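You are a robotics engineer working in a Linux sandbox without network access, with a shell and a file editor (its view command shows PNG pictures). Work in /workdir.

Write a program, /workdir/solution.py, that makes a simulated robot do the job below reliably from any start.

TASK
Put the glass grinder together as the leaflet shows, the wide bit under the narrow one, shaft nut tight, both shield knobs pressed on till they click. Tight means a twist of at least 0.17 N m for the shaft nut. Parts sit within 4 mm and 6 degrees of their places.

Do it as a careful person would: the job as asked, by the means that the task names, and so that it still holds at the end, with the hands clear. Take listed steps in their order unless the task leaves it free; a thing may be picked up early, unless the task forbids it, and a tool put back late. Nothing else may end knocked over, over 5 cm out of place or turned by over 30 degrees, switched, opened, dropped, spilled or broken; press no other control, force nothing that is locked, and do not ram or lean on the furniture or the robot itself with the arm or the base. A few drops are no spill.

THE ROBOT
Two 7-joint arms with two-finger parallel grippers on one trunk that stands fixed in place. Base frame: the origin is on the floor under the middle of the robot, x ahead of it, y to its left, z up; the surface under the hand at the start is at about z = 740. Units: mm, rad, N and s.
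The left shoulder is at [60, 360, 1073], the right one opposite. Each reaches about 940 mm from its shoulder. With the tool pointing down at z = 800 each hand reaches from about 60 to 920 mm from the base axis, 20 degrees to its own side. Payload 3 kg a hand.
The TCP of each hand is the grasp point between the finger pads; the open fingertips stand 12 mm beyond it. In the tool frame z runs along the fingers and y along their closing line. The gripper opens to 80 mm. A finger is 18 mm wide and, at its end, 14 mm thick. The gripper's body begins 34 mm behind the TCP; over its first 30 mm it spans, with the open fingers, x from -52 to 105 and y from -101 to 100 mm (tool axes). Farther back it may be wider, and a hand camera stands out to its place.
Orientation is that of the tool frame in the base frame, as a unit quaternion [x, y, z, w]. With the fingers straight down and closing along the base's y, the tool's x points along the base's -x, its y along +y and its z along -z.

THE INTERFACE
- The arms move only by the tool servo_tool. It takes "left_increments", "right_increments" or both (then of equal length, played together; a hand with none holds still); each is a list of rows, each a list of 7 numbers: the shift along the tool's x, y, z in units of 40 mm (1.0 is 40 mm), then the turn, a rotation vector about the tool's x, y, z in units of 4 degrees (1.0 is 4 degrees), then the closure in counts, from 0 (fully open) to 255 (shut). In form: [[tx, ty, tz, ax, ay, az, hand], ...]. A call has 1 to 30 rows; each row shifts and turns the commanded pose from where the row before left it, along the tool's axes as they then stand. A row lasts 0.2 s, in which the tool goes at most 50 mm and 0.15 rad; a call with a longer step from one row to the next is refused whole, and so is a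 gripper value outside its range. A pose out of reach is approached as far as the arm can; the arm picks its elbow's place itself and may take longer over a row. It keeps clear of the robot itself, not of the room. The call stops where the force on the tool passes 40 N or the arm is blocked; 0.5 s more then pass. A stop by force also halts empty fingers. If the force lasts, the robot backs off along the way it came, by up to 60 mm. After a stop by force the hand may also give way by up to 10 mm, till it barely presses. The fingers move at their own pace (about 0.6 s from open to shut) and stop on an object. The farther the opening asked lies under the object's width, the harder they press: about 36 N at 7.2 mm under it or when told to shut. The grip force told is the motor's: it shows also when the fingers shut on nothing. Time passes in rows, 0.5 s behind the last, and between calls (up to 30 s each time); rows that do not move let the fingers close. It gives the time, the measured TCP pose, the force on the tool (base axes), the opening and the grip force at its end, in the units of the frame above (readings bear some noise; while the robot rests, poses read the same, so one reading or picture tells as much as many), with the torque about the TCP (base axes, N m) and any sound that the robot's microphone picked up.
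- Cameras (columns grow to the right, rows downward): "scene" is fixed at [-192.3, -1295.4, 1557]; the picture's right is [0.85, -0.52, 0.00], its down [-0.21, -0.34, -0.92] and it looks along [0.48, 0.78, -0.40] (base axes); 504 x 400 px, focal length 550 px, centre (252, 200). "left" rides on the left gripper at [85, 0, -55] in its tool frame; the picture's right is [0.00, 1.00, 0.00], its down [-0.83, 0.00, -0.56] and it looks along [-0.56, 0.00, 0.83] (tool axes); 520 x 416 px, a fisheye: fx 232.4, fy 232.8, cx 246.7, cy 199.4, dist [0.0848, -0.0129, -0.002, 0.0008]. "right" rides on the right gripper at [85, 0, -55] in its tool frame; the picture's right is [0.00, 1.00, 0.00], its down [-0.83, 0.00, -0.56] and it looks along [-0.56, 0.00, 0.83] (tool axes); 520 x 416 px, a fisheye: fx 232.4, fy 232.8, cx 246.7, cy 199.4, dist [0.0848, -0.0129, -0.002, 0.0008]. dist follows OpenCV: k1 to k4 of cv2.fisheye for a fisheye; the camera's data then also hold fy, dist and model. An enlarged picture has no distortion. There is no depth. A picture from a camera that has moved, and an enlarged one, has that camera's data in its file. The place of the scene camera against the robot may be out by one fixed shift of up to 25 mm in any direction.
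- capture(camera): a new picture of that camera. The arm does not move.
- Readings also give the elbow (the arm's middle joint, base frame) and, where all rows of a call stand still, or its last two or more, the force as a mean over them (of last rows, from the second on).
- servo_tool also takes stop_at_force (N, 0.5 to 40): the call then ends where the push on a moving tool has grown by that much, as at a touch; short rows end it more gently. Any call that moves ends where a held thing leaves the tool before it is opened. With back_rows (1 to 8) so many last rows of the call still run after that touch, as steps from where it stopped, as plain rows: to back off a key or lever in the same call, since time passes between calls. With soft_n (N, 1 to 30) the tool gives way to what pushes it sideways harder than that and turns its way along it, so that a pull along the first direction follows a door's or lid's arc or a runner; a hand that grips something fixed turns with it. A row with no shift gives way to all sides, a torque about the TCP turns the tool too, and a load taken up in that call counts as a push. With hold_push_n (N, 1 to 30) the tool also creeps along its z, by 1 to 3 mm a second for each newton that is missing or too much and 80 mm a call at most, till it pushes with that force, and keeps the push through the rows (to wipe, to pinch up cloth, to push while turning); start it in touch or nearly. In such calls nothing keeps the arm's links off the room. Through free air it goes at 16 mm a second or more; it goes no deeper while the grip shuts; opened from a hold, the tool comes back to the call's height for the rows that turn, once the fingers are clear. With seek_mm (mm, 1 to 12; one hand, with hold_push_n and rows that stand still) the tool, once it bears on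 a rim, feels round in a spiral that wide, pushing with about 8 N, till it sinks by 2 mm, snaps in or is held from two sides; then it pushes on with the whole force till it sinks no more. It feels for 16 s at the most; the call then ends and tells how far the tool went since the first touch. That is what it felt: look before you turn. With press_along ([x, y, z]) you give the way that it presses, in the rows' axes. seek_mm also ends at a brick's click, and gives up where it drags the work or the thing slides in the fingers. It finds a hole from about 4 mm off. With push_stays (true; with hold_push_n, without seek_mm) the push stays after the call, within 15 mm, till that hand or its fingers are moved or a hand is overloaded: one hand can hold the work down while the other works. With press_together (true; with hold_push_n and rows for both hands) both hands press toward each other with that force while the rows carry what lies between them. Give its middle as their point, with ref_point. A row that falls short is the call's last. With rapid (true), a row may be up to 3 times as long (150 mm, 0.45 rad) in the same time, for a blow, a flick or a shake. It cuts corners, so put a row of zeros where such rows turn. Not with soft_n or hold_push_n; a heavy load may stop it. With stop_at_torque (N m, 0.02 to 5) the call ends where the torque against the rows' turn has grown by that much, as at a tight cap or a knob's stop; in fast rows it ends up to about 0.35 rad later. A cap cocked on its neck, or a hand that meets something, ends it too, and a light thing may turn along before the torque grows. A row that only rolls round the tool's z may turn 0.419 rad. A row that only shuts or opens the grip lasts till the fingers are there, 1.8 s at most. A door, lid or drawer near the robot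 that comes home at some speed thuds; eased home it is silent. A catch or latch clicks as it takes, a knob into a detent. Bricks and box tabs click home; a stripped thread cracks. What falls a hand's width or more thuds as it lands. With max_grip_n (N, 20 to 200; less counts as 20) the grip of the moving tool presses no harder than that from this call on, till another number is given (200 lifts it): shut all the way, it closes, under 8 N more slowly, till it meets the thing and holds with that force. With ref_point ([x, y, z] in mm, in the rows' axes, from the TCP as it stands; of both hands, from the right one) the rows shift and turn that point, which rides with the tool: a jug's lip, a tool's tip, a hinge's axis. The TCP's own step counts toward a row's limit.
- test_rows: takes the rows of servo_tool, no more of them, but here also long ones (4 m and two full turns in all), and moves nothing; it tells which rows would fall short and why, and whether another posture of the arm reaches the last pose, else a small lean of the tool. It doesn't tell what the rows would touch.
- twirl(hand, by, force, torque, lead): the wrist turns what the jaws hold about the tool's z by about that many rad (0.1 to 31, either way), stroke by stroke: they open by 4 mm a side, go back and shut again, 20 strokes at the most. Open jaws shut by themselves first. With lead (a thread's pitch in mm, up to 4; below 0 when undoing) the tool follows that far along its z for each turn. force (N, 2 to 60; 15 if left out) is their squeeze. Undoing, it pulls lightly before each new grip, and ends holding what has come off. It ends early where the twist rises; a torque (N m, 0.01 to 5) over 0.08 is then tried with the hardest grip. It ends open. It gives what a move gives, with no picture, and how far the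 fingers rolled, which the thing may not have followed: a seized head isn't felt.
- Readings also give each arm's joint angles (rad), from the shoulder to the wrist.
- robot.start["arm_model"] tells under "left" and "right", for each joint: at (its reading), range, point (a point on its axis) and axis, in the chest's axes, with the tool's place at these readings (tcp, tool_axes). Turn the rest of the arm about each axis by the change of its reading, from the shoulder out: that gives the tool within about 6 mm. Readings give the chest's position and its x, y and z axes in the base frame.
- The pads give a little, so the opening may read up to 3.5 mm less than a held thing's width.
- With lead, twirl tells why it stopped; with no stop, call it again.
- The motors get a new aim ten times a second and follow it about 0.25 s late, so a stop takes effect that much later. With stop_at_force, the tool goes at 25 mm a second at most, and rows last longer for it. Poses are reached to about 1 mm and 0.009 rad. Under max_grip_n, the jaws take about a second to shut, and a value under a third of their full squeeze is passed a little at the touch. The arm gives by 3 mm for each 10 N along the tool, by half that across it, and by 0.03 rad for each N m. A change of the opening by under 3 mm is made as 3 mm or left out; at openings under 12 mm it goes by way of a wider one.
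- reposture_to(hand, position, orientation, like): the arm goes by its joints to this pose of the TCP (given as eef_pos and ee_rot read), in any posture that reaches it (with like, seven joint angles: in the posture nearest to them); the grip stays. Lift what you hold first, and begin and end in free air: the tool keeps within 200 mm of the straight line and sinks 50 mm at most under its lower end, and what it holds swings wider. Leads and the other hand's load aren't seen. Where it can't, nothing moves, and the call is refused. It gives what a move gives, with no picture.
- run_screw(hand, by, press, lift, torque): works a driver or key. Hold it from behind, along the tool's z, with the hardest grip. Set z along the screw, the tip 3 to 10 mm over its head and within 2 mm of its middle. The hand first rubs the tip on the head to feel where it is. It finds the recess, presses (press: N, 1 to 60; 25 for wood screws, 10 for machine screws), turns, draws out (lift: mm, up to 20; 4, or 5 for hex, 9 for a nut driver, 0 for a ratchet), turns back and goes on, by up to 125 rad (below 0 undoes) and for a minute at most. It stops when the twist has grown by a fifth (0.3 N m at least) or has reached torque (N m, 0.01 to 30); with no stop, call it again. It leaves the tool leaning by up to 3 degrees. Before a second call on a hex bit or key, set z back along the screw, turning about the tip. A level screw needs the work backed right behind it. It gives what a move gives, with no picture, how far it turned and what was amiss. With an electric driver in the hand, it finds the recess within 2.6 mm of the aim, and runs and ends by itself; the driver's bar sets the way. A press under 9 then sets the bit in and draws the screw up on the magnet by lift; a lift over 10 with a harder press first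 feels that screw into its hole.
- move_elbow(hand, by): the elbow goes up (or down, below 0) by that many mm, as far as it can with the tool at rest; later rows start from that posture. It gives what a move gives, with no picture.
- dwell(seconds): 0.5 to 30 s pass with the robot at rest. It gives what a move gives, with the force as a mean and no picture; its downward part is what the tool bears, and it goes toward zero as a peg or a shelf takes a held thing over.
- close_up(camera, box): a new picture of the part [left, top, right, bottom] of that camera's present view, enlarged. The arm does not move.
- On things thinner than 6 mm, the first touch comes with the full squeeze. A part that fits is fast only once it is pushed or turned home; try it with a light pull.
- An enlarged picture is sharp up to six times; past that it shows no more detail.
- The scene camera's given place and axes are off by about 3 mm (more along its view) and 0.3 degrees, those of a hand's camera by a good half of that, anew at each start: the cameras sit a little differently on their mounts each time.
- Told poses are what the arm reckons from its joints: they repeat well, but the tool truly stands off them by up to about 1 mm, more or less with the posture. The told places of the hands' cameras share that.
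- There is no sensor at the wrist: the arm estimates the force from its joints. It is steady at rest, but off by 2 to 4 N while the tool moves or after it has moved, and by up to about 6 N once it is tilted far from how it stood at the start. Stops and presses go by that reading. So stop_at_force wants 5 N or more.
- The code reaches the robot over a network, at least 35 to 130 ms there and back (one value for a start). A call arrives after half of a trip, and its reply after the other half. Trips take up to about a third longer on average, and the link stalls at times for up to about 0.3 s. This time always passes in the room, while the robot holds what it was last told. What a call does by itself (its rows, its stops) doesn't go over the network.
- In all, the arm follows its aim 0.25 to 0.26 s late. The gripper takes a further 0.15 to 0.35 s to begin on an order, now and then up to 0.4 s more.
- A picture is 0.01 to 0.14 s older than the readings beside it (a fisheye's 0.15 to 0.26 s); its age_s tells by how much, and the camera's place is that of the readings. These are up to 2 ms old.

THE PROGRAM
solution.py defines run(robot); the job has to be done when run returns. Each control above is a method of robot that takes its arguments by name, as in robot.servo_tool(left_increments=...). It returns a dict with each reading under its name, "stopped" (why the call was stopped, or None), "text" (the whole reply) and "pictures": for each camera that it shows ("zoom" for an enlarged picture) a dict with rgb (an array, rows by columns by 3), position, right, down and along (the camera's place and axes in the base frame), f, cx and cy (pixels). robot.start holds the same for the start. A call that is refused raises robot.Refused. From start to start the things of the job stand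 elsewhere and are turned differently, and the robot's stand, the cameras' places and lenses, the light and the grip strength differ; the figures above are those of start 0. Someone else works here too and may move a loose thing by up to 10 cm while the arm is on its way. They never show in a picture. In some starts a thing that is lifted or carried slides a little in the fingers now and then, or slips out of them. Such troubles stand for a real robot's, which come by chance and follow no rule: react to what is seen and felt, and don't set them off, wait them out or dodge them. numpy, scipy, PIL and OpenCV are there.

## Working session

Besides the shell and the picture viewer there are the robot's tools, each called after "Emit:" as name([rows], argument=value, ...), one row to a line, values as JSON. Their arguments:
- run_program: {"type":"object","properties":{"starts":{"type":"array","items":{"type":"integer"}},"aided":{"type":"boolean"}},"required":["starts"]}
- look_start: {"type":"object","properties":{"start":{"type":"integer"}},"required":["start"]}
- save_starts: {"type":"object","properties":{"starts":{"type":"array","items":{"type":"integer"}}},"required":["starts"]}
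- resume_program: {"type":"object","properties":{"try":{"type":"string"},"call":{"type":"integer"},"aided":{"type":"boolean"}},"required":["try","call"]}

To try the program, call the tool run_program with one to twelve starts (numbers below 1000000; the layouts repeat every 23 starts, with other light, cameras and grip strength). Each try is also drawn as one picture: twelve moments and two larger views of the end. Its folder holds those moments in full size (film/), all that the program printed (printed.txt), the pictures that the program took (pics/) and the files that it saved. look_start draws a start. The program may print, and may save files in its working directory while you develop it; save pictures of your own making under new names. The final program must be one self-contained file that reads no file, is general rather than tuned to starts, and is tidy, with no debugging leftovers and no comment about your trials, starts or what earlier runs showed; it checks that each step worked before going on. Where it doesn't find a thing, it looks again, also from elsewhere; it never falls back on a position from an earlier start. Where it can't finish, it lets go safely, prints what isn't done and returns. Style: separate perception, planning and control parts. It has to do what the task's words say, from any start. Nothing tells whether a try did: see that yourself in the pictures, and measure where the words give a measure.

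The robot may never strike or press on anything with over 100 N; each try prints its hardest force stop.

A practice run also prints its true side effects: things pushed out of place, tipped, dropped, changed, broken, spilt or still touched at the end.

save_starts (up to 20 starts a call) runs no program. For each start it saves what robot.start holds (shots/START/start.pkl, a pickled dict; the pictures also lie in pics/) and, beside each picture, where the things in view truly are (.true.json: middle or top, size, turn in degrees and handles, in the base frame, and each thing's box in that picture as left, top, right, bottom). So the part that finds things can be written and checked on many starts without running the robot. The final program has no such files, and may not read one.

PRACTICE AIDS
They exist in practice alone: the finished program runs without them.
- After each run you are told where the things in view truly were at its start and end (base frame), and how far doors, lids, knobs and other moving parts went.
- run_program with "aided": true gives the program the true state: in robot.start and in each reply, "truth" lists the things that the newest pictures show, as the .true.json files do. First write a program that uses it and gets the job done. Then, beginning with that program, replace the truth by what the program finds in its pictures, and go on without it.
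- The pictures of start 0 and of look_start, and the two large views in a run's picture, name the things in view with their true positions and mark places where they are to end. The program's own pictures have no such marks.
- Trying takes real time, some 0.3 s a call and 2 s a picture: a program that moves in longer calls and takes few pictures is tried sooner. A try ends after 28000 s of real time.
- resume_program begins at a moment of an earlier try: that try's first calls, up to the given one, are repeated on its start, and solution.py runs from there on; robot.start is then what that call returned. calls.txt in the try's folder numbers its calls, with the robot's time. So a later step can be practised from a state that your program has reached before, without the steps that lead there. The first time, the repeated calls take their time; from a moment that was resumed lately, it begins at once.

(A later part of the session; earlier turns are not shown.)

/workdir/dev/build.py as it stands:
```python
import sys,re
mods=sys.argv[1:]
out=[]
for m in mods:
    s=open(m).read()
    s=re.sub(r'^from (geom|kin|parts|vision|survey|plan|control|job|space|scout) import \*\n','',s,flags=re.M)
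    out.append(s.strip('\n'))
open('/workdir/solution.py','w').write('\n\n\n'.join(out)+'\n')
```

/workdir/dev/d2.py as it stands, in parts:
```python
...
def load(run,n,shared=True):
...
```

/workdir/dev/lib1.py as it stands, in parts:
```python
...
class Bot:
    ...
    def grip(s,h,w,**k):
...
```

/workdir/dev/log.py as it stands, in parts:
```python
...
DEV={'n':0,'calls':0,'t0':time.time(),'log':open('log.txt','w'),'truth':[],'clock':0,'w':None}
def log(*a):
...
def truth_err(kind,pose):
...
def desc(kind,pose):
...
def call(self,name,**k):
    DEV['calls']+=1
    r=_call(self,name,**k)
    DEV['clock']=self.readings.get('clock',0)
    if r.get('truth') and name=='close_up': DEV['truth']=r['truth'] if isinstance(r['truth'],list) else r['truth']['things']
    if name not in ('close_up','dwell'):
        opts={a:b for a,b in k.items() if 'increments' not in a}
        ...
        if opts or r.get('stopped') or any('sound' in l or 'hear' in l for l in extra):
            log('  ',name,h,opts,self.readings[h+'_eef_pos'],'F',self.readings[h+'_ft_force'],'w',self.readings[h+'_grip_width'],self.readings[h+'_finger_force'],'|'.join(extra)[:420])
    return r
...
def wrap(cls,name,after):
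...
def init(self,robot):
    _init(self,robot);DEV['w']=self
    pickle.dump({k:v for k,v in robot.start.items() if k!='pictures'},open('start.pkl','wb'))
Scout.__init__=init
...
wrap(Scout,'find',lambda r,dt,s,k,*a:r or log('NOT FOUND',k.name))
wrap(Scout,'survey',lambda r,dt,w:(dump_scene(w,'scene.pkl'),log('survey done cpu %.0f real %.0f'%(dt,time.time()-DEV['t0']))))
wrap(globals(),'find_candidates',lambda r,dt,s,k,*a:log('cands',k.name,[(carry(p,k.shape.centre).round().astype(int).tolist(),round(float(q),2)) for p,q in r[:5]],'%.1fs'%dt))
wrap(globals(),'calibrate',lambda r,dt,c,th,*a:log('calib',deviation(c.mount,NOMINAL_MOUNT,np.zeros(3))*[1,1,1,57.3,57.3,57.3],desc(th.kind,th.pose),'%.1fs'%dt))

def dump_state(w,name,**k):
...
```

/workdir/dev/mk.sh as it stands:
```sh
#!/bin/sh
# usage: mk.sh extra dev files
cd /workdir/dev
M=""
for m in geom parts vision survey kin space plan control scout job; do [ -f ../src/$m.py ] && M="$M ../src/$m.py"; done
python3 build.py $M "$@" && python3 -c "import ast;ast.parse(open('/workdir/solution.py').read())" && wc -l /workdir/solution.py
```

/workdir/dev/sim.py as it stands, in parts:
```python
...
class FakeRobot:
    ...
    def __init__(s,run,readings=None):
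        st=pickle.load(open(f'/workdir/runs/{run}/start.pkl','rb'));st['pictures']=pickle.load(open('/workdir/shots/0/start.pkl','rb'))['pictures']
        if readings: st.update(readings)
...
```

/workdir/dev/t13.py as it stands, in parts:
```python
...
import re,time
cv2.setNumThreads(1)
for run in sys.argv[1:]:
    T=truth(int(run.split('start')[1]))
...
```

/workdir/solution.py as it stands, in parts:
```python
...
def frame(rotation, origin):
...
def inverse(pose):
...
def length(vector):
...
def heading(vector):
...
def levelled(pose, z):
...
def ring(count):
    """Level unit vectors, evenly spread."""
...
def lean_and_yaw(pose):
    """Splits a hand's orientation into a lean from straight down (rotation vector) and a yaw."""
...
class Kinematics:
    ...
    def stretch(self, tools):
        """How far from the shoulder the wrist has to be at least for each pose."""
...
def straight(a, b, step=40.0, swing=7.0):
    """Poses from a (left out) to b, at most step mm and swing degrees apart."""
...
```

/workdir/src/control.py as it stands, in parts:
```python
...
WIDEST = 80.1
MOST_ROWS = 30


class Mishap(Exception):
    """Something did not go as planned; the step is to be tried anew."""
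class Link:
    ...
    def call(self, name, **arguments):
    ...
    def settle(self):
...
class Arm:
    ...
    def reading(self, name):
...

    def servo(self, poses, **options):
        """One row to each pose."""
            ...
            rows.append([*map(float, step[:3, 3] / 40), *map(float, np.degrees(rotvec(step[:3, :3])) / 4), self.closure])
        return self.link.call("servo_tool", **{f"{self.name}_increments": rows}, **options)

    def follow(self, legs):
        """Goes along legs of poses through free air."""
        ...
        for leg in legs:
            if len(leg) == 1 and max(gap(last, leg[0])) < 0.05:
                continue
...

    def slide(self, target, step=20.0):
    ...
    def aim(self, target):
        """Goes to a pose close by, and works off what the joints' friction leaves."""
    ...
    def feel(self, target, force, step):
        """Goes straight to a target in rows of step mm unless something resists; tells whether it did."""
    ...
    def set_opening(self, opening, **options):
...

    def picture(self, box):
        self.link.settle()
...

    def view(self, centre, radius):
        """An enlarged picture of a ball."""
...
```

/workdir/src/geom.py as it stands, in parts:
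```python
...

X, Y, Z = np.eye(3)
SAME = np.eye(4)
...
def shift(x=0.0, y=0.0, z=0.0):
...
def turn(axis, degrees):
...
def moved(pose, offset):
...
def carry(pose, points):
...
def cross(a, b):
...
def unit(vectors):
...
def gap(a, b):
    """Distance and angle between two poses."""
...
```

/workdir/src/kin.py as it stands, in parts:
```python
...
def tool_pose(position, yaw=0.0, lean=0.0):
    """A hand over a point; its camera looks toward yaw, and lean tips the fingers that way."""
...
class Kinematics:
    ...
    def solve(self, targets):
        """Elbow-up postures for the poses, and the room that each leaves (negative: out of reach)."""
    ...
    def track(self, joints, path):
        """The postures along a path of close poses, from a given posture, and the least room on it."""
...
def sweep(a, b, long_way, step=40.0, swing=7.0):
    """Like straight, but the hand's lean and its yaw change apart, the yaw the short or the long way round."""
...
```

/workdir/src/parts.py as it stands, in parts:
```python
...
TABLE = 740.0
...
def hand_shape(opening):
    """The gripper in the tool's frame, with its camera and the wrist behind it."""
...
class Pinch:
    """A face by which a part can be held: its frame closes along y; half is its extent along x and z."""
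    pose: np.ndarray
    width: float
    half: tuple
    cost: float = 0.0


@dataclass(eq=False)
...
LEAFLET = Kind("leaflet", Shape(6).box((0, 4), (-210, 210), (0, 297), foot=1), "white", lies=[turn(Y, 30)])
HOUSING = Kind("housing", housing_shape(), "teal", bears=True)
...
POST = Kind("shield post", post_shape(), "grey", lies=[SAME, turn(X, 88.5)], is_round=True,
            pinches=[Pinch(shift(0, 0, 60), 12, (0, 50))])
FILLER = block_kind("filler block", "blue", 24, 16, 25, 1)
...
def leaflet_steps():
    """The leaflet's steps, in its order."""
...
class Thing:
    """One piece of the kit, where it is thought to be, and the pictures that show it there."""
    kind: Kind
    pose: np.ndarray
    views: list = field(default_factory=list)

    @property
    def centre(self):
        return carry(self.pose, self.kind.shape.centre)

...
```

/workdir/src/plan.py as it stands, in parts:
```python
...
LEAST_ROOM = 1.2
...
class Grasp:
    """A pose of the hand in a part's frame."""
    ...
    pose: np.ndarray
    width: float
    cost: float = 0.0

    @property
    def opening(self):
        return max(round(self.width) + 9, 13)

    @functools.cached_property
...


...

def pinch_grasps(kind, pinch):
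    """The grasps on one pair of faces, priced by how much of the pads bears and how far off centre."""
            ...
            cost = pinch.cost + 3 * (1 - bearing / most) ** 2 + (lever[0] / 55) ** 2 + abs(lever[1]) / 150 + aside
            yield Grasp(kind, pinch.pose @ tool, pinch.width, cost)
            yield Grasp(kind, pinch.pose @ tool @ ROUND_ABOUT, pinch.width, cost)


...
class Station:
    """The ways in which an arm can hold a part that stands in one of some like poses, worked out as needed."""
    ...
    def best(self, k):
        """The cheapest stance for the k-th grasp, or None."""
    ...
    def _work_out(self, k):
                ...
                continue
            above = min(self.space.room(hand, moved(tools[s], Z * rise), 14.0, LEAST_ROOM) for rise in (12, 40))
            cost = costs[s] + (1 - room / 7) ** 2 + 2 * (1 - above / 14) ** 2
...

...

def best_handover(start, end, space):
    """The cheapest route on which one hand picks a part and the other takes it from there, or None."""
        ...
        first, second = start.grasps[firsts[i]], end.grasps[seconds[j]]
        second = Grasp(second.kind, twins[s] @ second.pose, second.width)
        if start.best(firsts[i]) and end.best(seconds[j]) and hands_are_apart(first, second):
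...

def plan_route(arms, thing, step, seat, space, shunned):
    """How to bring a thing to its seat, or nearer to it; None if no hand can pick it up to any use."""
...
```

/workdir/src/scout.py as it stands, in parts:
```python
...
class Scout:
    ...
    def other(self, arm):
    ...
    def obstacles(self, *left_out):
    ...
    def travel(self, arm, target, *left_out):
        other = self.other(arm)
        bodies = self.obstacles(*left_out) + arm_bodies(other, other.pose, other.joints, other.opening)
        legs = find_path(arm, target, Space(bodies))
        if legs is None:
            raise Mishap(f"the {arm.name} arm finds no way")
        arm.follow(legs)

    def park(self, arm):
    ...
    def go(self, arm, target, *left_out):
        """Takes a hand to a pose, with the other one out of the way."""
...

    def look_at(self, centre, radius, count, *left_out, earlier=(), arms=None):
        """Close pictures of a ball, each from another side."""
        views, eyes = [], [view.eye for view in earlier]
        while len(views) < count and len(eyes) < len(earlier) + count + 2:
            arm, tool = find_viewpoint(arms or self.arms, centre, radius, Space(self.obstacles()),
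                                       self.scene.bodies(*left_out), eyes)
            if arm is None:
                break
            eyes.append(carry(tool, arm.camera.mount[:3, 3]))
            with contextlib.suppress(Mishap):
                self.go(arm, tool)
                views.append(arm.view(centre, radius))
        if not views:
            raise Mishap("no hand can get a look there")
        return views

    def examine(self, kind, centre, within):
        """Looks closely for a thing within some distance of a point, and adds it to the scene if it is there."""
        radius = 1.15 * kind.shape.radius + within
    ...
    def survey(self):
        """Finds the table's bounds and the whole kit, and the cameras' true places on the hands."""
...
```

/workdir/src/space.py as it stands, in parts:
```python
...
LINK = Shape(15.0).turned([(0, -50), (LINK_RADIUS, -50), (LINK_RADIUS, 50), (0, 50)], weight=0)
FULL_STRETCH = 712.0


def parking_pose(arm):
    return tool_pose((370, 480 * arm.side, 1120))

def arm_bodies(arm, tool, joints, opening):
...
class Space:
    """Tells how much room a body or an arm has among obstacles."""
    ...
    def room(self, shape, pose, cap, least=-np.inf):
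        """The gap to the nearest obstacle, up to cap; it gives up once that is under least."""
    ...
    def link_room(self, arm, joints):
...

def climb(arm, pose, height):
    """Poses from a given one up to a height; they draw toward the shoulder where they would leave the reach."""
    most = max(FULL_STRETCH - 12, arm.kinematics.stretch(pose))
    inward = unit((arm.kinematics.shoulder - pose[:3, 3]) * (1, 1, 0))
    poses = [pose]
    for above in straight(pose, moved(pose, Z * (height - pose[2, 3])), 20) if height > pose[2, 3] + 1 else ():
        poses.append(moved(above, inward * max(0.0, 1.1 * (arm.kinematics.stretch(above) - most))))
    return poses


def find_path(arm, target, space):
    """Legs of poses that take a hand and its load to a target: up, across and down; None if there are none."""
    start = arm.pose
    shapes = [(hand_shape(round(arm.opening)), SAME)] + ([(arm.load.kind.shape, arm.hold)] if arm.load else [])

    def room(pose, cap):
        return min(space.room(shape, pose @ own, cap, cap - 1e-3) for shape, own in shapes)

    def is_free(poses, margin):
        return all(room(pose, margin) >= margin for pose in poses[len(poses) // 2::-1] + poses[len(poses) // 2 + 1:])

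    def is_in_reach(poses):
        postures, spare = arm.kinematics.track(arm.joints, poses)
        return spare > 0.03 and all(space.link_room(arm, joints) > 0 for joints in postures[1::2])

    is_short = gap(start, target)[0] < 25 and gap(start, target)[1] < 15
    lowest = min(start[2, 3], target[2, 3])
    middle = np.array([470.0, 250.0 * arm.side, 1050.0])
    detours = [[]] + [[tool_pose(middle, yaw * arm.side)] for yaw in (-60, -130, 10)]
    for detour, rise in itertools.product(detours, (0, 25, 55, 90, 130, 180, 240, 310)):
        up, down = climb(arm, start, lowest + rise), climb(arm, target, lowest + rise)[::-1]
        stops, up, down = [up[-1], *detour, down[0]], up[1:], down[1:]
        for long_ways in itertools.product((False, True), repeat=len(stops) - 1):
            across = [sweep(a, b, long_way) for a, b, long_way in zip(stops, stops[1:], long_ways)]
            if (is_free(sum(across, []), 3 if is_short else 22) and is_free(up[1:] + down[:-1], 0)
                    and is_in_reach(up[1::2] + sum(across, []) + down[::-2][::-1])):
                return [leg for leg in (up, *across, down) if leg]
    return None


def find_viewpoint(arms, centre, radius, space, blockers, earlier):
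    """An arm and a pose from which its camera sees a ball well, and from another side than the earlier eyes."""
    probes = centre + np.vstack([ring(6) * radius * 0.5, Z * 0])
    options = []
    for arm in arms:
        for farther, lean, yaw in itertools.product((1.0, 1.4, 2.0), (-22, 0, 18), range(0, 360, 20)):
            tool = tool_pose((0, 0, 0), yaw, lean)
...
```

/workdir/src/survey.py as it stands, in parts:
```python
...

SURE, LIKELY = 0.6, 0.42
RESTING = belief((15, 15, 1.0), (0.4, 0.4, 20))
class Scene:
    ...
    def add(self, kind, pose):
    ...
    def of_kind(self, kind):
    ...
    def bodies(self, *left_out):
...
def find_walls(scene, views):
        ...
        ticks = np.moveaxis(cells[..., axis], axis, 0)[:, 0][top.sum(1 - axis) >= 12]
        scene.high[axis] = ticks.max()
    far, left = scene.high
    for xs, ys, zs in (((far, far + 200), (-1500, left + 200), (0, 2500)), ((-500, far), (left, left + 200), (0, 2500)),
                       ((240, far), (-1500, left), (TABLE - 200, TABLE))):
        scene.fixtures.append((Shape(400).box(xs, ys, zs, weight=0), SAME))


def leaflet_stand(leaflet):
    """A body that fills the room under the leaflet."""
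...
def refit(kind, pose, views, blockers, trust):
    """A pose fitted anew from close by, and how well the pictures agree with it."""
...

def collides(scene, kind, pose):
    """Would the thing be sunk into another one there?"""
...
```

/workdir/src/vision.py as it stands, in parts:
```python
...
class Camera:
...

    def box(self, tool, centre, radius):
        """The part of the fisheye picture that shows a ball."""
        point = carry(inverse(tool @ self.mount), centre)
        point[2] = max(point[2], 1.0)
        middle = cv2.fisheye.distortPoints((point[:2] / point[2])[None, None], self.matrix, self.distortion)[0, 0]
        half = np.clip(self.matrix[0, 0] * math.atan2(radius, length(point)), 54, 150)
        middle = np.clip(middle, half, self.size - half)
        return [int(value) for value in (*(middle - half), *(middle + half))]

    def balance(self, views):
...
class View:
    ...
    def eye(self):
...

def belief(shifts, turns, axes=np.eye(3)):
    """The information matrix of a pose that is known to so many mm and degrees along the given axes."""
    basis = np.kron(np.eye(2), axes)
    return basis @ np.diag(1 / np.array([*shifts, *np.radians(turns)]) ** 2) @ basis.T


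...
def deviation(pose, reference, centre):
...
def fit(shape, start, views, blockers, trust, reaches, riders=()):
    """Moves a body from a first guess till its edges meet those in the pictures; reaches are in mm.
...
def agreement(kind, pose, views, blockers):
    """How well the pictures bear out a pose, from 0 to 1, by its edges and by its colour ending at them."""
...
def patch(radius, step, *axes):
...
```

```bash
cd /workdir; cat > dev/sub.py <<'EOF'
def sub(f,a,b,c=1):
    f='/workdir/'+f
    s=open(f).read(); assert a in s,(f,a); open(f,'w').write(s.replace(a,b,c))
def cut(f,a,b,new):
    "replace from the start of a up to the start of b (b=None: end)"
    f='/workdir/'+f
    s=open(f).read(); i=s.index(a); j=len(s) if b is None else s.index(b,i+1); open(f,'w').write(s[:i]+new+s[j:])
EOF
cd dev; python3 - <<'EOF'
from sub import *
cut('src/space.py','def find_path','def find_viewpoint','''def find_path(arm, target, space):
    """Legs of poses that take a hand and its load to a target: up, across and down; None if there are none."""
    start = arm.pose
    shapes = [(hand_shape(round(arm.opening)), SAME)] + ([(arm.load.kind.shape, arm.hold)] if arm.load else [])
    corners = np.vstack([carry(own, shape.corners) for shape, own in shapes])

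    def is_free(poses, margin):
        return all(space.room(shape, pose @ own, margin, margin) >= margin for shape, own in shapes
                   for pose in poses[len(poses) // 2::-1] + poses[len(poses) // 2 + 1:])

    def is_high(poses):
        return all(carry(pose, corners)[:, 2].min() > TABLE + CRUISING for pose in poses)

    def is_in_reach(poses):
        postures, spare = arm.kinematics.track(arm.joints, poses)
        return spare > 0.03 and all(space.link_room(arm, joints) > 0 for joints in postures[1::2])

    if arm.kinematics.solve([target])[1][0] < 0:
        return None
    is_short = gap(start, target)[0] < 40 and gap(start, target)[1] < 15
    lowest = min(start[2, 3], target[2, 3])
    middle = np.array([520.0, 250.0 * arm.side, 1050.0])
    detours = [[]] + [[tool_pose(middle, yaw * arm.side)] for yaw in (-60, -130, 10)]
    for detour, rise in itertools.product(detours, (0, 25, 55, 90, 130, 180, 240, 310)):
        up, down = climb(arm, start, lowest + rise), climb(arm, target, lowest + rise)[::-1]
        stops, up, down = [up[-1], *detour, down[0]], up[1:], down[1:]
        for long_ways in itertools.product((False, True), repeat=len(stops) - 1):
            across = [sweep(a, b, long_way) for a, b, long_way in zip(stops, stops[1:], long_ways)]
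            way = sum(across, [])
            if ((is_free(way, 2) if is_short else is_high(way) and is_free(stops[:1] + way, 22))
                    and is_free(up[1:] + down[:-1], 0) and is_in_reach(up[1::2] + way + down[::-2][::-1])):
                return [up, *across], down
    return None


''')
sub('src/space.py','FULL_STRETCH = 712.0\n','FULL_STRETCH = 712.0\nCRUISING = 50.0\n')
sub('src/space.py','"""Legs of poses that take a hand and its load to a target: up, across and down; None if there are none."""','"""A way for a hand and its load: the legs of poses up and across, and the one down to the target; or None."""')
sub('src/space.py','tool_pose((370, 480 * arm.side, 1120))','tool_pose((420, 480 * arm.side, 1100))')
sub('src/scout.py','''        legs = find_path(arm, target, Space(bodies))
        if legs is None:
            raise Mishap(f"the {arm.name} arm finds no way")
        arm.follow(legs)
''','''        path = find_path(arm, target, Space(bodies))
        if path is None:
            raise Mishap(f"the {arm.name} arm finds no way")
        over, down = path
        arm.follow(over)
        if sum(map(len, over)) > 3:
            arm.unwind()
        arm.follow([down])
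''')
sub('src/control.py','''        return self.link.call("servo_tool", **{f"{self.name}_increments": rows}, **options)
''','''        return self.act("servo_tool", **{f"{self.name}_increments": rows}, **options)

    def unwind(self):
        """Brings an elbow that has strayed back over the shoulder; the hand stays where it is."""
        (upright,), (spare,) = self.kinematics.solve([self.pose])
        strayed, pose = self.joints, self.pose
        count = math.floor(abs(strayed[2]) / 0.3) if spare > 0.1 else 0
        for joints in np.linspace(strayed, upright, count + 1)[1:]:
            with contextlib.suppress(Mishap):
                self.act("reposture_to", hand=self.name, position=pose[:3, 3].tolist(), like=joints.tolist(),
                         orientation=Rotation.from_matrix(pose[:3, :3]).as_quat().tolist())
''')
sub('src/control.py','''    def servo(self, poses, **options):''','''    def act(self, name, **arguments):
        reply = self.link.call(name, **arguments)
        if self.load:
            self.load.pose = self.pose @ self.hold
        return reply

    def servo(self, poses, **options):''')
sub('src/control.py','''            if len(leg) == 1 and max(gap(last, leg[0])) < 0.05:''','''            if not leg or len(leg) == 1 and max(gap(last, leg[0])) < 0.05:''')
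sub('src/vision.py','''def belief(shifts, turns, axes=np.eye(3)):
    """The information matrix of a pose that is known to so many mm and degrees along the given axes."""
    basis = np.kron(np.eye(2), axes)
    return basis @ np.diag(1 / np.array([*shifts, *np.radians(turns)]) ** 2) @ basis.T
''','''def belief(shifts, turns, axes=np.eye(3), pivot=(0, 0, 0)):
    """The information matrix of a pose that is known to so many mm and degrees along the given axes.

    The shifts are those of a pivot, which is given from the body's middle.
    """
    basis = np.kron(np.eye(2), axes)
    basis[3:, :3] = np.cross(np.eye(3), pivot) @ axes
    return basis @ np.diag(1 / np.array([*shifts, *np.radians(turns)]) ** 2) @ basis.T
''')
sub('src/parts.py','''    half: tuple
    cost: float = 0.0
''','''    half: tuple
    cost: float = 0.0
    bulge: float = 0.0
''')
sub('src/parts.py','''"""A face by which a part can be held: its frame closes along y; half is its extent along x and z."""''','''"""Two faces by which a part can be held.

    Its frame closes along y; half is its extent along x and z; the part is wider by bulge on the fingers' way there.
    """''')
sub('src/parts.py','Pinch(shift(0, 0, 60), 12, (0, 50))','Pinch(shift(0, 0, 60), 12, (0, 50), bulge=6)')
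sub('src/plan.py','''    width: float
    cost: float = 0.0

    @property
    def opening(self):
        return max(round(self.width) + 9, 13)
''','''    pinch: Pinch
    cost: float = 0.0

    @property
    def width(self):
        return self.pinch.width

    @property
    def opening(self):
        return max(round(self.width + self.pinch.bulge) + 9, 13)
''')
sub('src/plan.py','pinch.pose @ tool, pinch.width, cost','pinch.pose @ tool, pinch, cost')
sub('src/plan.py','ROUND_ABOUT, pinch.width, cost','ROUND_ABOUT, pinch, cost')
sub('src/plan.py','twins[s] @ second.pose, second.width)','twins[s] @ second.pose, second.pinch)')
sub('src/plan.py','''def pinch_grasps''','''def way_out(tool):
    """The way along which open fingers come to a standing part and leave it: as steep as their pads allow."""
    closing = tool[:3, 1]
    return unit(Z - closing * closing[2]) if abs(closing[2]) < 0.7 else -tool[:3, 2]


def pinch_grasps''')
sub('src/plan.py','''            above = min(self.space.room(hand, moved(tools[s], Z * rise), 14.0, LEAST_ROOM) for rise in (12, 40))''','''            above = min(self.space.room(hand, moved(tools[s], way_out(tools[s]) * rise), 14.0, LEAST_ROOM)
                        for rise in (12, 40))''')
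sub('src/geom.py','''X, Y, Z = np.eye(3)''','''cv2.setNumThreads(1)
X, Y, Z = np.eye(3)''')
EOF
python3 - <<'EOF'
import sys; sys.path.insert(0,'/workdir/src')
from vision import *
# check pivot: turning about the pivot should cost only the turn term
piv=np.array([10.,20,30]);ax=turn((1,2,3)/np.linalg.norm((1,2,3)),40)[:3,:3]
T=belief((.01,.01,.01),(10,10,10),ax,piv)
w=np.array([.01,.02,-.01]);d=np.hstack([np.cross(w,-piv),w]);print(d@T@d,(w@w)/np.radians(10)**2)
EOF
```

```text
0.01969683810076832 0.019696838100070467
```

```bash
cd /workdir; cat > src/handle.py <<'EOF'
from scout import *

# ======================================================================
# CONTROL: picking up, setting down and handing over
# ======================================================================

TOUCH = 7.0
STAND_OFF = 50.0


class Handler(Scout):
    """Takes parts up and passes them on, and checks each move by sight and by feel."""

    def fetch(self, thing, stance):
        """Picks a thing up and lifts it clear."""
        arm, grasp, kind = stance.arm, stance.grasp, thing.kind
        own, out = inverse(thing.pose) @ stance.tool, way_out(stance.tool)
        self.go(arm, withdrawn(arm, stance.tool, out * STAND_OFF))
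        arm.set_opening(grasp.opening)
        self.confirm(thing, arm.views(carry(thing.pose, kind.shape.corners)))
        tool = thing.pose @ own
        arm.slide(moved(tool, out * 25))
        if arm.feel(tool, TOUCH, 4.0):
            raise Mishap(f"the fingers met something on their way to the {kind.name}")
        arm.aim(tool)
        arm.grip(thing, grasp, inverse(own))
        self.lift(arm)

    def confirm(self, thing, views):
        """Fits a standing thing's pose anew; it counts as lost if it is not there any more."""
        pose, score = refit(thing.kind, thing.pose, views, self.scene.bodies(thing), belief((2, 2, 0.7), (0.4, 0.4, 3)))
        if score < DOUBTFUL or thing.kind.gap(pose, thing.pose)[0] > 4:
            thing.is_lost = True
            raise Mishap(f"the {thing.kind.name} is not where it was")
        thing.pose = pose

    def lift(self, arm):
        if arm.feel(withdrawn(arm, arm.pose, Z * 22), 15.0, 5.0):
            raise Mishap(f"the {arm.load.kind.name} is caught")
        arm.slide(withdrawn(arm, arm.pose, Z * 25))
        self.check_hold(arm)

    def check_hold(self, arm, views=None):
        """Measures how the load sits in the fingers, and whether it is there at all."""
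        arm.check_grip()
        thing, kind = arm.load, arm.load.kind
        views = views or arm.views(carry(thing.pose, kind.shape.corners))
        pose, score = find_held(kind, views[0].tool, arm.hold, views, self.scene.bodies(thing))
        arm.hold, thing.pose = inverse(views[0].tool) @ pose, pose
        return score

    def lower(self, arm, pose, drop=0.0):
        """Lets the load down to a pose; tells how far above it the load met something."""
        tool = pose @ inverse(arm.hold)
        if arm.pose[2, 3] > tool[2, 3] + 14 and arm.feel(moved(tool, Z * 10), TOUCH, 4.0):
            return arm.pose[2, 3] - tool[2, 3]
        arm.feel(moved(tool, -Z * (0 if drop else 1.5)), TOUCH, 1.5)
        return arm.pose[2, 3] - tool[2, 3]

    def let_go(self, arm):
        """Opens the fingers and draws them clear."""
        arm.release()
        out = way_out(arm.pose)
        arm.slide(withdrawn(arm, arm.pose, out * STAND_OFF), 10.0)

    def set_down(self, arm, stance):
        thing = arm.load
        own = inverse(arm.hold) @ inverse(stance.grasp.pose)
        pose = stance.part @ inverse(min(thing.kind.symmetries, key=lambda twin: sum(gap(twin, own))))
        self.go(arm, moved(pose, Z * 35) @ inverse(arm.hold))
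        self.check_hold(arm)
        arm.aim(moved(pose, Z * 8) @ inverse(arm.hold))
        self.lower(arm, pose)
        self.let_go(arm)
        thing.pose = pose

    def hand_over(self, give, take):
        """Passes the load of one hand to the other."""
        giver, taker, thing = give.arm, take.arm, give.arm.load
        self.go(giver, give.tool)
        self.check_hold(giver)
        own = inverse(give.tool @ giver.nominal) @ take.tool
        self.travel(taker, thing.pose @ own @ shift(0, 0, -65))
        taker.set_opening(take.grasp.opening + 6)
        views = taker.views(carry(thing.pose, thing.kind.shape.corners))
        blockers = [*self.scene.bodies(thing), (hand_shape(round(giver.opening)), giver.pose)]
        pose, _ = refit(thing.kind, thing.pose, views, blockers, belief((1.5, 1.5, 1.5), (0.7, 0.7, 0.7)))
        taker.slide(pose @ own @ shift(0, 0, -30))
        if taker.feel(pose @ own, TOUCH, 4.0):
            raise Mishap(f"the hands met over the {thing.kind.name}")
        taker.aim(pose @ own)
        taker.grip(thing, take.grasp, inverse(own))
        giver.release()
        giver.slide(giver.pose @ shift(0, 0, -65), 10.0)
        self.check_hold(taker)
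EOF
cat > src/job.py <<'EOF'
from handle import *

# ======================================================================
# CONTROL: the job, step by step
# ======================================================================

TRIES = 6
TWIST = 0.25
PITCH = 1.25


class Job(Handler):
    """Puts the grinder together."""

    def __init__(self, robot):
        super().__init__(robot)
        self.steps, self.placed = leaflet_steps(), {}

    @property
    def housing(self):
        return self.scene.of_kind(HOUSING)[0]

    def seat_of(self, step):
        """Where a step's part belongs, going by the housing and by the parts that take it."""
        home = self.housing.pose
        if not step.mates:
            return home @ step.seat
        planned = np.array([(*place, step.seat[2, 3] + step.entry) for _, place in step.mates])
        actual = np.array([carry(inverse(home) @ self.placed[mate].pose @ inverse(mate.seat), point)
                           for (mate, _), point in zip(step.mates, planned)])
        swing = heading(actual[-1] - actual[0]) - heading(planned[-1] - planned[0])
        return home @ shift(*actual.mean(0)[:2]) @ turn(Z, swing) @ shift(*-planned.mean(0)[:2]) @ step.seat

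    def refit_assembly(self, views, start, trust):
        """Fits the housing, with all that is on it, to pictures; tells how well they agree."""
        members = [self.housing, *self.placed.values()]
        own = [inverse(self.housing.pose) @ thing.pose for thing in members]
        riders = [(thing.kind.shape, pose) for thing, pose in zip(members[1:], own[1:])]
        home = fit(HOUSING.shape, start, views, self.scene.bodies(*members), trust, (3, 2.5, 2, 1.5, 1, 0.8, 0.7), riders)
        for thing, pose in zip(members, own):
            thing.pose = home @ pose
        return agreement(HOUSING, home, views, self.scene.bodies(self.housing))

    def take_up(self, step):
        """Gets a step's part into a hand that can seat it; returns that arm."""
        shunned = []
        for _ in range(4):
            loose = [thing for thing in self.scene.of_kind(step.kind) if thing not in self.placed.values()]
            routes = [(plan_route(self.arms, thing, step, self.seat_of(step), Space(self.obstacles(thing)), shunned), thing)
                      for thing in loose]
            routes = [(route, thing) for route, thing in routes if route]
            if not routes:
                raise Mishap(f"no hand can take up the {step.name}")
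            route, thing = min(routes, key=lambda pair: pair[0].cost)
            self.fetch(thing, route.pick)
            if route.take:
                self.hand_over(route.give, route.take)
                return route.take.arm
            if not route.rest:
                return route.pick.arm
            self.set_down(route.pick.arm, route.rest)
        raise Mishap(f"the {step.name} does not come to lie as needed")

    def seat(self, arm, step):
        """Brings the load over its seat, lines it up by sight and lets it down."""
        thing, shape = arm.load, step.kind.shape
        stance = plan_seating(arm, step, self.seat_of(step), Space(self.obstacles()))
        if stance is None:
            raise Mishap(f"the {step.name} cannot be seated as it is held")
        twin = inverse(moved(self.seat_of(step), Z * step.drop)) @ stance.tool @ arm.hold
        arm.hold = arm.hold @ inverse(twin)

        def above(height):
            return moved(self.seat_of(step), Z * height)

        self.go(arm, above(step.entry + 30) @ inverse(arm.hold))
        views = arm.views(carry(self.housing.pose, HOUSING.shape.corners))
        self.refit_assembly(views, levelled(self.housing.pose, TABLE), belief((2, 2, 1), (0.3, 0.3, 0.5)))
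        self.check_hold(arm)
        arm.slide(above(step.entry + 5) @ inverse(arm.hold), 10.0)
        views = arm.views(np.vstack([carry(pose, shape.corners) for pose in (above(step.entry - 10), thing.pose)]))
        self.refit_assembly(views, self.housing.pose, belief((0.7, 0.7, 0.25), (0.1, 0.1, 0.2)))
        self.check_hold(arm, views)
        arm.aim(above(step.entry + 2.5) @ inverse(arm.hold))
        if step.screwed:
            self.lower(arm, above(step.entry - 4))
            self.screw_down(arm)
        else:
            left = self.lower(arm, above(step.drop), step.drop)
            if step.clicks:
                self.press_home(arm)
            elif left > 2.5:
                left -= self.feel_in(arm)
        self.let_go(arm)
        self.placed[step] = thing
        thing.pose = self.seat_of(step)
        self.verify(arm, step)

    def feel_in(self, arm):
        before = arm.pose[2, 3]
        arm.servo([arm.pose] * 2, hold_push_n=10, seek_mm=4, press_along=(-arm.pose[2, :3]).tolist())
        return before - arm.pose[2, 3]

    def screw_down(self, arm):
        for _ in range(4):
            reply = arm.act("twirl", hand=arm.name, by=31, force=15, torque=TWIST, lead=PITCH)
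            if reply["stopped"]:
                break

    def press_home(self, arm):
        arm.feel(moved(arm.pose, -Z * 16), 30.0, 1.0)

    def verify(self, arm, step):
        thing = self.placed[step]
        views = arm.views(carry(thing.pose, thing.kind.shape.corners))
        pose, score = refit(thing.kind, thing.pose, views, self.scene.bodies(thing), belief((1, 1, 1), (1, 1, 1)))
        return pose, score

    def do(self, step):
        self.seat(self.take_up(step), step)

    def assemble(self):
        for step in self.steps:
            if step not in self.placed:
                self.do(step)
        for arm in self.arms:
            self.park(arm)
EOF
cd dev; python3 - <<'EOF'
from sub import *
sub('dev/mk.sh','scout job','scout handle job')
sub('dev/build.py','|scout)','|scout|handle)')
sub('src/survey.py','SURE, LIKELY = 0.6, 0.42','SURE, LIKELY, DOUBTFUL = 0.6, 0.42, 0.3')
sub('src/survey.py','''def collides(''','''def find_held(kind, tool, hold, views, blockers):
    """The pose of a part between the pads, where it may have slid or swung, and how well the pictures agree."""
    axes, pivot = tool[:3, :3], -tool[:3, :3] @ carry(hold, kind.shape.centre)
    kept = refit(kind, tool @ hold, views, blockers, belief((1.0, 0.4, 0.6), (1.0, 1.5, 1.0), axes, pivot))
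    swing = min(8.0, math.degrees(3 / kind.shape.radius))
    guesses = [tool @ turn(Y, swing * k) @ hold for k in sorted(range(-6, 7), key=abs)]
    slid = search(kind, guesses, patch(10, 1.2, axes[:, 0], axes[:, 2]), views, blockers, 1.2,
                  belief((5, 0.4, 5), (1.5, 10, 1.5), axes, pivot), 3)
    return slid if slid[1] > kept[1] + 0.08 else kept


def collides(''')
sub('src/parts.py','''    views: list = field(default_factory=list)

    @property''','''    views: list = field(default_factory=list)
    is_lost: bool = False

    @property''')
sub('src/space.py','''def climb(arm, pose, height):
    """Poses from a given one up to a height; they draw toward the shoulder where they would leave the reach."""
    most = max(FULL_STRETCH - 12, arm.kinematics.stretch(pose))
    inward = unit((arm.kinematics.shoulder - pose[:3, 3]) * (1, 1, 0))
    poses = [pose]
    for above in straight(pose, moved(pose, Z * (height - pose[2, 3])), 20) if height > pose[2, 3] + 1 else ():
        poses.append(moved(above, inward * max(0.0, 1.1 * (arm.kinematics.stretch(above) - most))))
    return poses
''','''def withdrawn(arm, pose, offset):
    """A pose of the hand shifted, and drawn toward the shoulder where that would take it out of reach."""
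    most = max(FULL_STRETCH - 12, arm.kinematics.stretch(pose))
    inward = unit((arm.kinematics.shoulder - pose[:3, 3]) * (1, 1, 0))
    pose = moved(pose, offset)
    return moved(pose, inward * max(0.0, 1.1 * (arm.kinematics.stretch(pose) - most)))


def climb(arm, pose, height):
    """Poses from a given one up to a height."""
    rise = height - pose[2, 3]
    return [withdrawn(arm, pose, Z * part) for part in np.linspace(0, rise, math.ceil((rise - 1) / 20) + 1)]
''')
sub('src/vision.py','''    def box(self, tool, centre, radius):
        """The part of the fisheye picture that shows a ball."""
        point = carry(inverse(tool @ self.mount), centre)
        point[2] = max(point[2], 1.0)
        middle = cv2.fisheye.distortPoints((point[:2] / point[2])[None, None], self.matrix, self.distortion)[0, 0]
        half = np.clip(self.matrix[0, 0] * math.atan2(radius, length(point)), 54, 150)
        middle = np.clip(middle, half, self.size - half)
        return [int(value) for value in (*(middle - half), *(middle + half))]
''','''    def boxes(self, tool, points):
        """Square parts of the fisheye picture that show the points between them."""
        local = carry(inverse(tool @ self.mount), points)
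        flat = local[:, :2] / np.maximum(local[:, 2:], 1.0)
        pixels = cv2.fisheye.distortPoints(flat[None], self.matrix, self.distortion)[0]
        low, high = np.clip([pixels.min(0) - 15, pixels.max(0) + 15], 0, self.size)
        half = np.clip(max(high - low) / 2, 54, 150)
        ticks = [(a + half, b - half) if b - a > 2 * half + 60 else ((a + b) / 2,) for a, b in zip(low, high)]
        middles = np.clip(list(itertools.product(*ticks)), half, self.size - half)
        return [[int(value) for value in (*(middle - half), *(middle + half))] for middle in middles]
''')
cut('src/control.py','    def view(self, centre, radius):',None,'''    def views(self, points):
        """Enlarged pictures that show some points."""
        self.link.settle()
        return [self.picture(box) for box in self.camera.boxes(self.pose, points)]
''')
sub('src/control.py','''    def picture(self, box):''','''    def grip(self, thing, grasp, hold):
        """Shuts the fingers on a thing, which then has the given pose in the tool's frame."""
        self.set_opening(0)
        self.load, self.grasp, self.hold, self.nominal = thing, grasp, hold, hold
        self.check_grip()

    def check_grip(self):
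        if not -SQUASH < self.opening - self.grasp.width < 2.0 or self.opening < 0.4:
            thing, thing.is_lost = self.load, True
            self.release()
            raise Mishap(f"the {thing.kind.name} is not in the fingers")

    def release(self):
        self.load = None
        self.set_opening(self.grasp.opening)

    def picture(self, box):''')
sub('src/control.py','MOST_ROWS = 30\n','MOST_ROWS = 30\nSQUASH = 6.0\n')
sub('src/scout.py','views.append(arm.view(centre, radius))','views += arm.views(centre + ring(8) * radius)')
sub('src/scout.py','''        while len(views) < count and len(eyes) < len(earlier) + count + 2:''','''        for _ in range(count + 2):
            if len({id(view.tool) for view in views}) == count:
                break''')
cut('src/scout.py','    def look_at(','    def examine(','''    def look_at(self, centre, radius, count, *left_out, earlier=(), arms=None):
        """Close pictures of a ball from so many sides."""
        views, eyes, stands = [], [view.eye for view in earlier], 0
        while stands < count and len(eyes) < len(earlier) + count + 2:
            arm, tool = find_viewpoint(arms or self.arms, centre, radius, Space(self.obstacles()),
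                                       self.scene.bodies(*left_out), eyes)
            if arm is None:
                break
            eyes.append(carry(tool, arm.camera.mount[:3, 3]))
            with contextlib.suppress(Mishap):
                self.go(arm, tool)
                views += arm.views(centre + ring(8) * radius)
                stands += 1
        if not views:
            raise Mishap("no hand can get a look there")
        return views

''')
sub('src/scout.py','''        bodies = self.obstacles(*left_out) + arm_bodies(other, other.pose, other.joints, other.opening)
''','''        bodies = self.obstacles(*left_out) + arm_bodies(other, other.pose, other.joints, other.opening)
        bodies += [other.load.body] if other.load else []
''')
sub('src/plan.py','''def plan_route(''','''def plan_seating(arm, step, seat, space):
    """The stance in which an arm can seat its load as it holds it, or None."""
    held = Grasp(step.kind, inverse(arm.hold), arm.grasp.pinch)
    held.fits = True
    return Station(arm, space, moved(seat, Z * step.drop) @ step.kind.symmetries, [held]).best(0)


def plan_route(''')
EOF
cat >> log.py <<'EOF'

def dump_job(w,name):
    dump_state(w,name,gains=[a.camera.gain for a in w.arms],closures=[a.closure for a in w.arms],lost=[t.is_lost for t in w.scene.things],
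       placed=[(w.steps.index(s),w.scene.things.index(t)) for s,t in w.placed.items()],calls=DEV['calls'],n=DEV['n'])
def resumed(robot,folder,name):
    d=pickle.load(open(folder+'/'+name,'rb'))
    st=pickle.load(open(folder+'/start.pkl','rb'));st.update(d['readings'])
    st.update({k:v for k,v in robot.start.items() if k!='pictures'})
    class R:
        start=st
        def __getattr__(s,n): return getattr(robot,n)
    st['pictures']={h:dict(p,rgb=np.zeros((416,520,3))) for h,p in st['cams'].items()}
    w=Job(R());KN={k.name:k for k in globals().values() if isinstance(k,Kind)}
    for (k,T),l in zip(d['things'],d['lost']): w.scene.add(KN[k],T).is_lost=l
    w.scene.high=d['high'];stand_walls(w.scene)
    for t in w.scene.of_kind(LEAFLET): w.scene.fixtures.append(leaflet_stand(t))
    for a,m,g,c in zip(w.arms,d['mounts'],d['gains'],d['closures']): a.camera.mount,a.camera.gain,a.closure=m,g,c
    for s,t in d['placed']: w.placed[w.steps[s]]=w.scene.things[t]
    DEV['calls']=d['calls'];DEV['n']=d['n']
    return w
def rel(w,pose):
    T=inverse(w.housing.pose)@pose
    return 'inH %s'%(T[:3,3].round(1),)
def tl(tool): 
    l,y=lean_and_yaw(tool);return '%s yaw %.0f lean %.0f'%(tool[:3,3].round(),y,np.degrees(length(l)))
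def before(cls,name,fn):
    f=getattr(cls,name)
    def g(*a,**k): fn(*a);return f(*a,**k)
    setattr(cls,name,g)
def _do(w,step):
    n='state%02d_%d.pkl'%(w.steps.index(step),DEV['calls']);dump_job(w,n);log('=====',step.name,n,'cpu %.0f real %.0f'%(time.process_time(),time.time()-DEV['t0']))
before(Job,'do',_do)
wrap(globals(),'plan_route',lambda r,dt,arms,th,*a:log('route',th.kind.name,th.centre.round(),r and ('%.1f'%r.cost,r.pick.arm.name,tl(r.pick.tool),'rest' if r.rest else 'handover' if r.take else 'direct'),'%.1fs'%dt))
wrap(globals(),'plan_seating',lambda r,dt,*a:log('seating',r and tl(r.tool)))
def dv(a,b,c): return (deviation(a,b,c)*[1,1,1,57.3,57.3,57.3]).round(1)
wrap(globals(),'refit',lambda r,dt,k,p,views,*a:log('   refit',desc(k,r[0]),'d',dv(r[0],p,k.shape.centre),'s %.2f'%r[1],[v.n for v in views]) if sys._getframe(2).f_code.co_name!='find_held' else None)
wrap(globals(),'find_held',lambda r,dt,k,tool,hold,views,*a:log('   held',k.name,'d(tool)',dv(inverse(tool)@r[0],hold,k.shape.centre),truth_err(k,r[0]),'s %.2f'%r[1],[v.n for v in views],'%.1fs'%dt))
wrap(Job,'refit_assembly',lambda r,dt,w,views,start,*a:log('   assembly d',dv(w.housing.pose,start,HOUSING.shape.centre),truth_err(HOUSING,w.housing.pose),'s %.2f'%r,[v.n for v in views],'%.1fs'%dt))
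wrap(Handler,'lower',lambda r,dt,*a:log('   lowered, left %.1f'%r))
wrap(Arm,'grip',lambda r,dt,a,*b:log('   grip',a.opening,a.reading('finger_force')))
EOF
python3 - <<'EOF'
from sub import *
sub('dev/log.py',"""pickle.dump({k:v for k,v in robot.start.items() if k!='pictures'},open('start.pkl','wb'))""","""pickle.dump(dict({k:v for k,v in robot.start.items() if k!='pictures'},cams={h:{k:v for k,v in robot.start['pictures'][h].items() if k!='rgb'} for h in ('left','right')}),open('start.pkl','wb'))""")
sub('dev/log.py',"""wrap(globals(),'find_candidates',lambda r,dt,s,k,*a:log('cands',k.name,[(carry(p,k.shape.centre).round().astype(int).tolist(),round(float(q),2)) for p,q in r[:5]],'%.1fs'%dt))\n""","")
sub('dev/log.py',"""    if name not in ('close_up','dwell'):""","""    if name not in ('close_up','dwell') and (name!='reposture_to' or r.get('stopped')):""")
sub('src/survey.py','''        scene.high[axis] = ticks.max()
    far, left''','''        scene.high[axis] = ticks.max()
    stand_walls(scene)


def stand_walls(scene):
    far, left''')
EOF
cat > e5.py <<'EOF'
RESUME=None
def run(robot):
    try:
        if RESUME: w=resumed(robot,*RESUME)
        else:
            w=Job(robot);w.survey()
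        w.assemble()
    except Exception: log(traceback.format_exc());print('EXC',traceback.format_exc()[-300:])
    log('END cpu %.0f real %.0f'%(time.process_time(),time.time()-DEV['t0']))
EOF
./mk.sh log.py e5.py; cd ..; python3 -c "import solution"; rm -f log.txt; python3 -m pyflakes solution.py 2>/dev/null | head
```

```text
2324 /workdir/solution.py
```

Emit:
run_program(starts=[0], aided=true)

```text
start 0: the program ran to its end; ended at 85 s after 62 calls; force stops 0; side effects: none; picture: runs/014_start0/film.png
truly, at the start (base frame, mm): grinder housing middle [665.0, 190.0, 815.0], turned -1.0 degrees; water tray middle [564.0, 450.0, 755.0], turned 41.0 degrees; work grid middle [765.0, 392.0, 748.0], turned 8.0 degrees; work grid middle [780.0, 605.0, 748.0], turned -29.0 degrees; shaft seal middle [400.0, 170.0, 744.0], turned -33.0 degrees; wide grinding bit middle [585.0, -269.0, 752.0], turned 155.0 degrees; narrow grinding bit middle [544.0, -246.0, 750.0], turned 91.0 degrees; wick sponge middle [805.0, -13.0, 761.0], turned -162.0 degrees; filler block middle [744.0, -119.0, 752.0], turned 79.0 degrees; straight fence middle [700.0, 13.0, 759.0], turned -161.0 degrees; wide splash guard middle [856.0, -191.0, 794.0], turned 3.0 degrees; narrow splash guard middle [850.0, -101.0, 794.0], turned 3.0 degrees; shield post middle [673.0, -129.0, 818.0], turned -91.0 degrees; narrow splash guard middle [853.0, -146.0, 794.0], turned 3.0 degrees; shield post middle [672.0, -184.0, 818.0], turned -91.0 degrees; eye shield middle [563.0, 656.0, 750.0], turned -177.0 degrees
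truly, at the end (base frame, mm): grinder housing middle [665.0, 190.0, 815.0], turned -1.0 degrees; water tray middle [564.0, 450.0, 755.0], turned 41.0 degrees; work grid middle [765.0, 392.0, 748.0], turned 8.0 degrees; work grid middle [780.0, 605.0, 748.0], turned -29.0 degrees; shaft seal middle [400.0, 170.0, 744.0], turned -33.0 degrees; wide grinding bit middle [585.0, -269.0, 752.0], turned 155.0 degrees; narrow grinding bit middle [544.0, -246.0, 750.0], turned 91.0 degrees; wick sponge middle [805.0, -13.0, 761.0], turned -162.0 degrees; filler block middle [744.0, -119.0, 752.0], turned 79.0 degrees; straight fence middle [700.0, 13.0, 759.0], turned -161.0 degrees; wide splash guard middle [856.0, -191.0, 794.0], turned 3.0 degrees; narrow splash guard middle [850.0, -101.0, 794.0], turned 3.0 degrees; shield post middle [673.0, -129.0, 818.0], turned -91.0 degrees; narrow splash guard middle [853.0, -146.0, 794.0], turned 3.0 degrees; shield post middle [672.0, -184.0, 818.0], turned -91.0 degrees; eye shield middle [563.0, 656.0, 750.0], turned -177.0 degrees
    raise ValueError(
        f"Number of samples, {num}, must be non-negative."
    )
ValueError: Number of samples, -1, must be non-negative.
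```

```bash
cd /workdir/dev; python3 - <<'EOF'
from sub import *
sub('src/space.py','    rise = height - pose[2, 3]\n','    rise = max(height - pose[2, 3], 0.5)\n')
EOF
./mk.sh log.py e5.py
```

```text
2324 /workdir/solution.py
```

Emit:
run_program(starts=[0], aided=true)

```text
start 0: the program ran to its end; ended at 390 s after 232 calls; force stops 0; side effects: grinder tray is still touched; picture: runs/015_start0/film.png
truly, at the start (base frame, mm): grinder housing middle [665.0, 190.0, 815.0], turned -1.0 degrees; water tray middle [564.0, 450.0, 755.0], turned 41.0 degrees; work grid middle [765.0, 392.0, 748.0], turned 8.0 degrees; work grid middle [780.0, 605.0, 748.0], turned -29.0 degrees; shaft seal middle [400.0, 170.0, 744.0], turned -33.0 degrees; wide grinding bit middle [585.0, -269.0, 752.0], turned 155.0 degrees; narrow grinding bit middle [544.0, -246.0, 750.0], turned 91.0 degrees; wick sponge middle [805.0, -13.0, 761.0], turned -162.0 degrees; filler block middle [744.0, -119.0, 752.0], turned 79.0 degrees; straight fence middle [700.0, 13.0, 759.0], turned -161.0 degrees; wide splash guard middle [856.0, -191.0, 794.0], turned 3.0 degrees; narrow splash guard middle [850.0, -101.0, 794.0], turned 3.0 degrees; shield post middle [673.0, -129.0, 818.0], turned -91.0 degrees; narrow splash guard middle [853.0, -146.0, 794.0], turned 3.0 degrees; shield post middle [672.0, -184.0, 818.0], turned -91.0 degrees; eye shield middle [563.0, 656.0, 750.0], turned -177.0 degrees
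truly, at the end (base frame, mm): grinder housing middle [665.0, 190.0, 815.0], turned -1.0 degrees; water tray middle [565.0, 449.0, 802.0], turned 41.0 degrees; work grid middle [765.0, 392.0, 748.0], turned 8.0 degrees; work grid middle [780.0, 605.0, 748.0], turned -29.0 degrees; shaft seal middle [400.0, 170.0, 744.0], turned -33.0 degrees; wide grinding bit middle [585.0, -269.0, 752.0], turned 155.0 degrees; narrow grinding bit middle [544.0, -246.0, 750.0], turned 91.0 degrees; wick sponge middle [805.0, -13.0, 761.0], turned -162.0 degrees; filler block middle [744.0, -119.0, 752.0], turned 79.0 degrees; straight fence middle [700.0, 13.0, 759.0], turned -161.0 degrees; wide splash guard middle [856.0, -191.0, 794.0], turned 3.0 degrees; narrow splash guard middle [850.0, -101.0, 794.0], turned 3.0 degrees; shield post middle [673.0, -129.0, 818.0], turned -91.0 degrees; narrow splash guard middle [853.0, -146.0, 794.0], turned 3.0 degrees; shield post middle [672.0, -184.0, 818.0], turned -91.0 degrees; eye shield middle [563.0, 656.0, 750.0], turned -177.0 degrees
EXC ^^^^^^^^^^^^^^^^^^^^^^^^^^^^^^^^^^^^^^^
  File "solution.py", line 1903, in go
    self.travel(arm, target, *left_out)
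    ~~~~~~~~~~~^^^^^^^^^^^^^^^^^^^^^^^^
  File "solution.py", line 1889, in travel
    raise Mishap(f"the {arm.name} arm finds no way")
<run_path>.Mishap: the left arm finds no way
```

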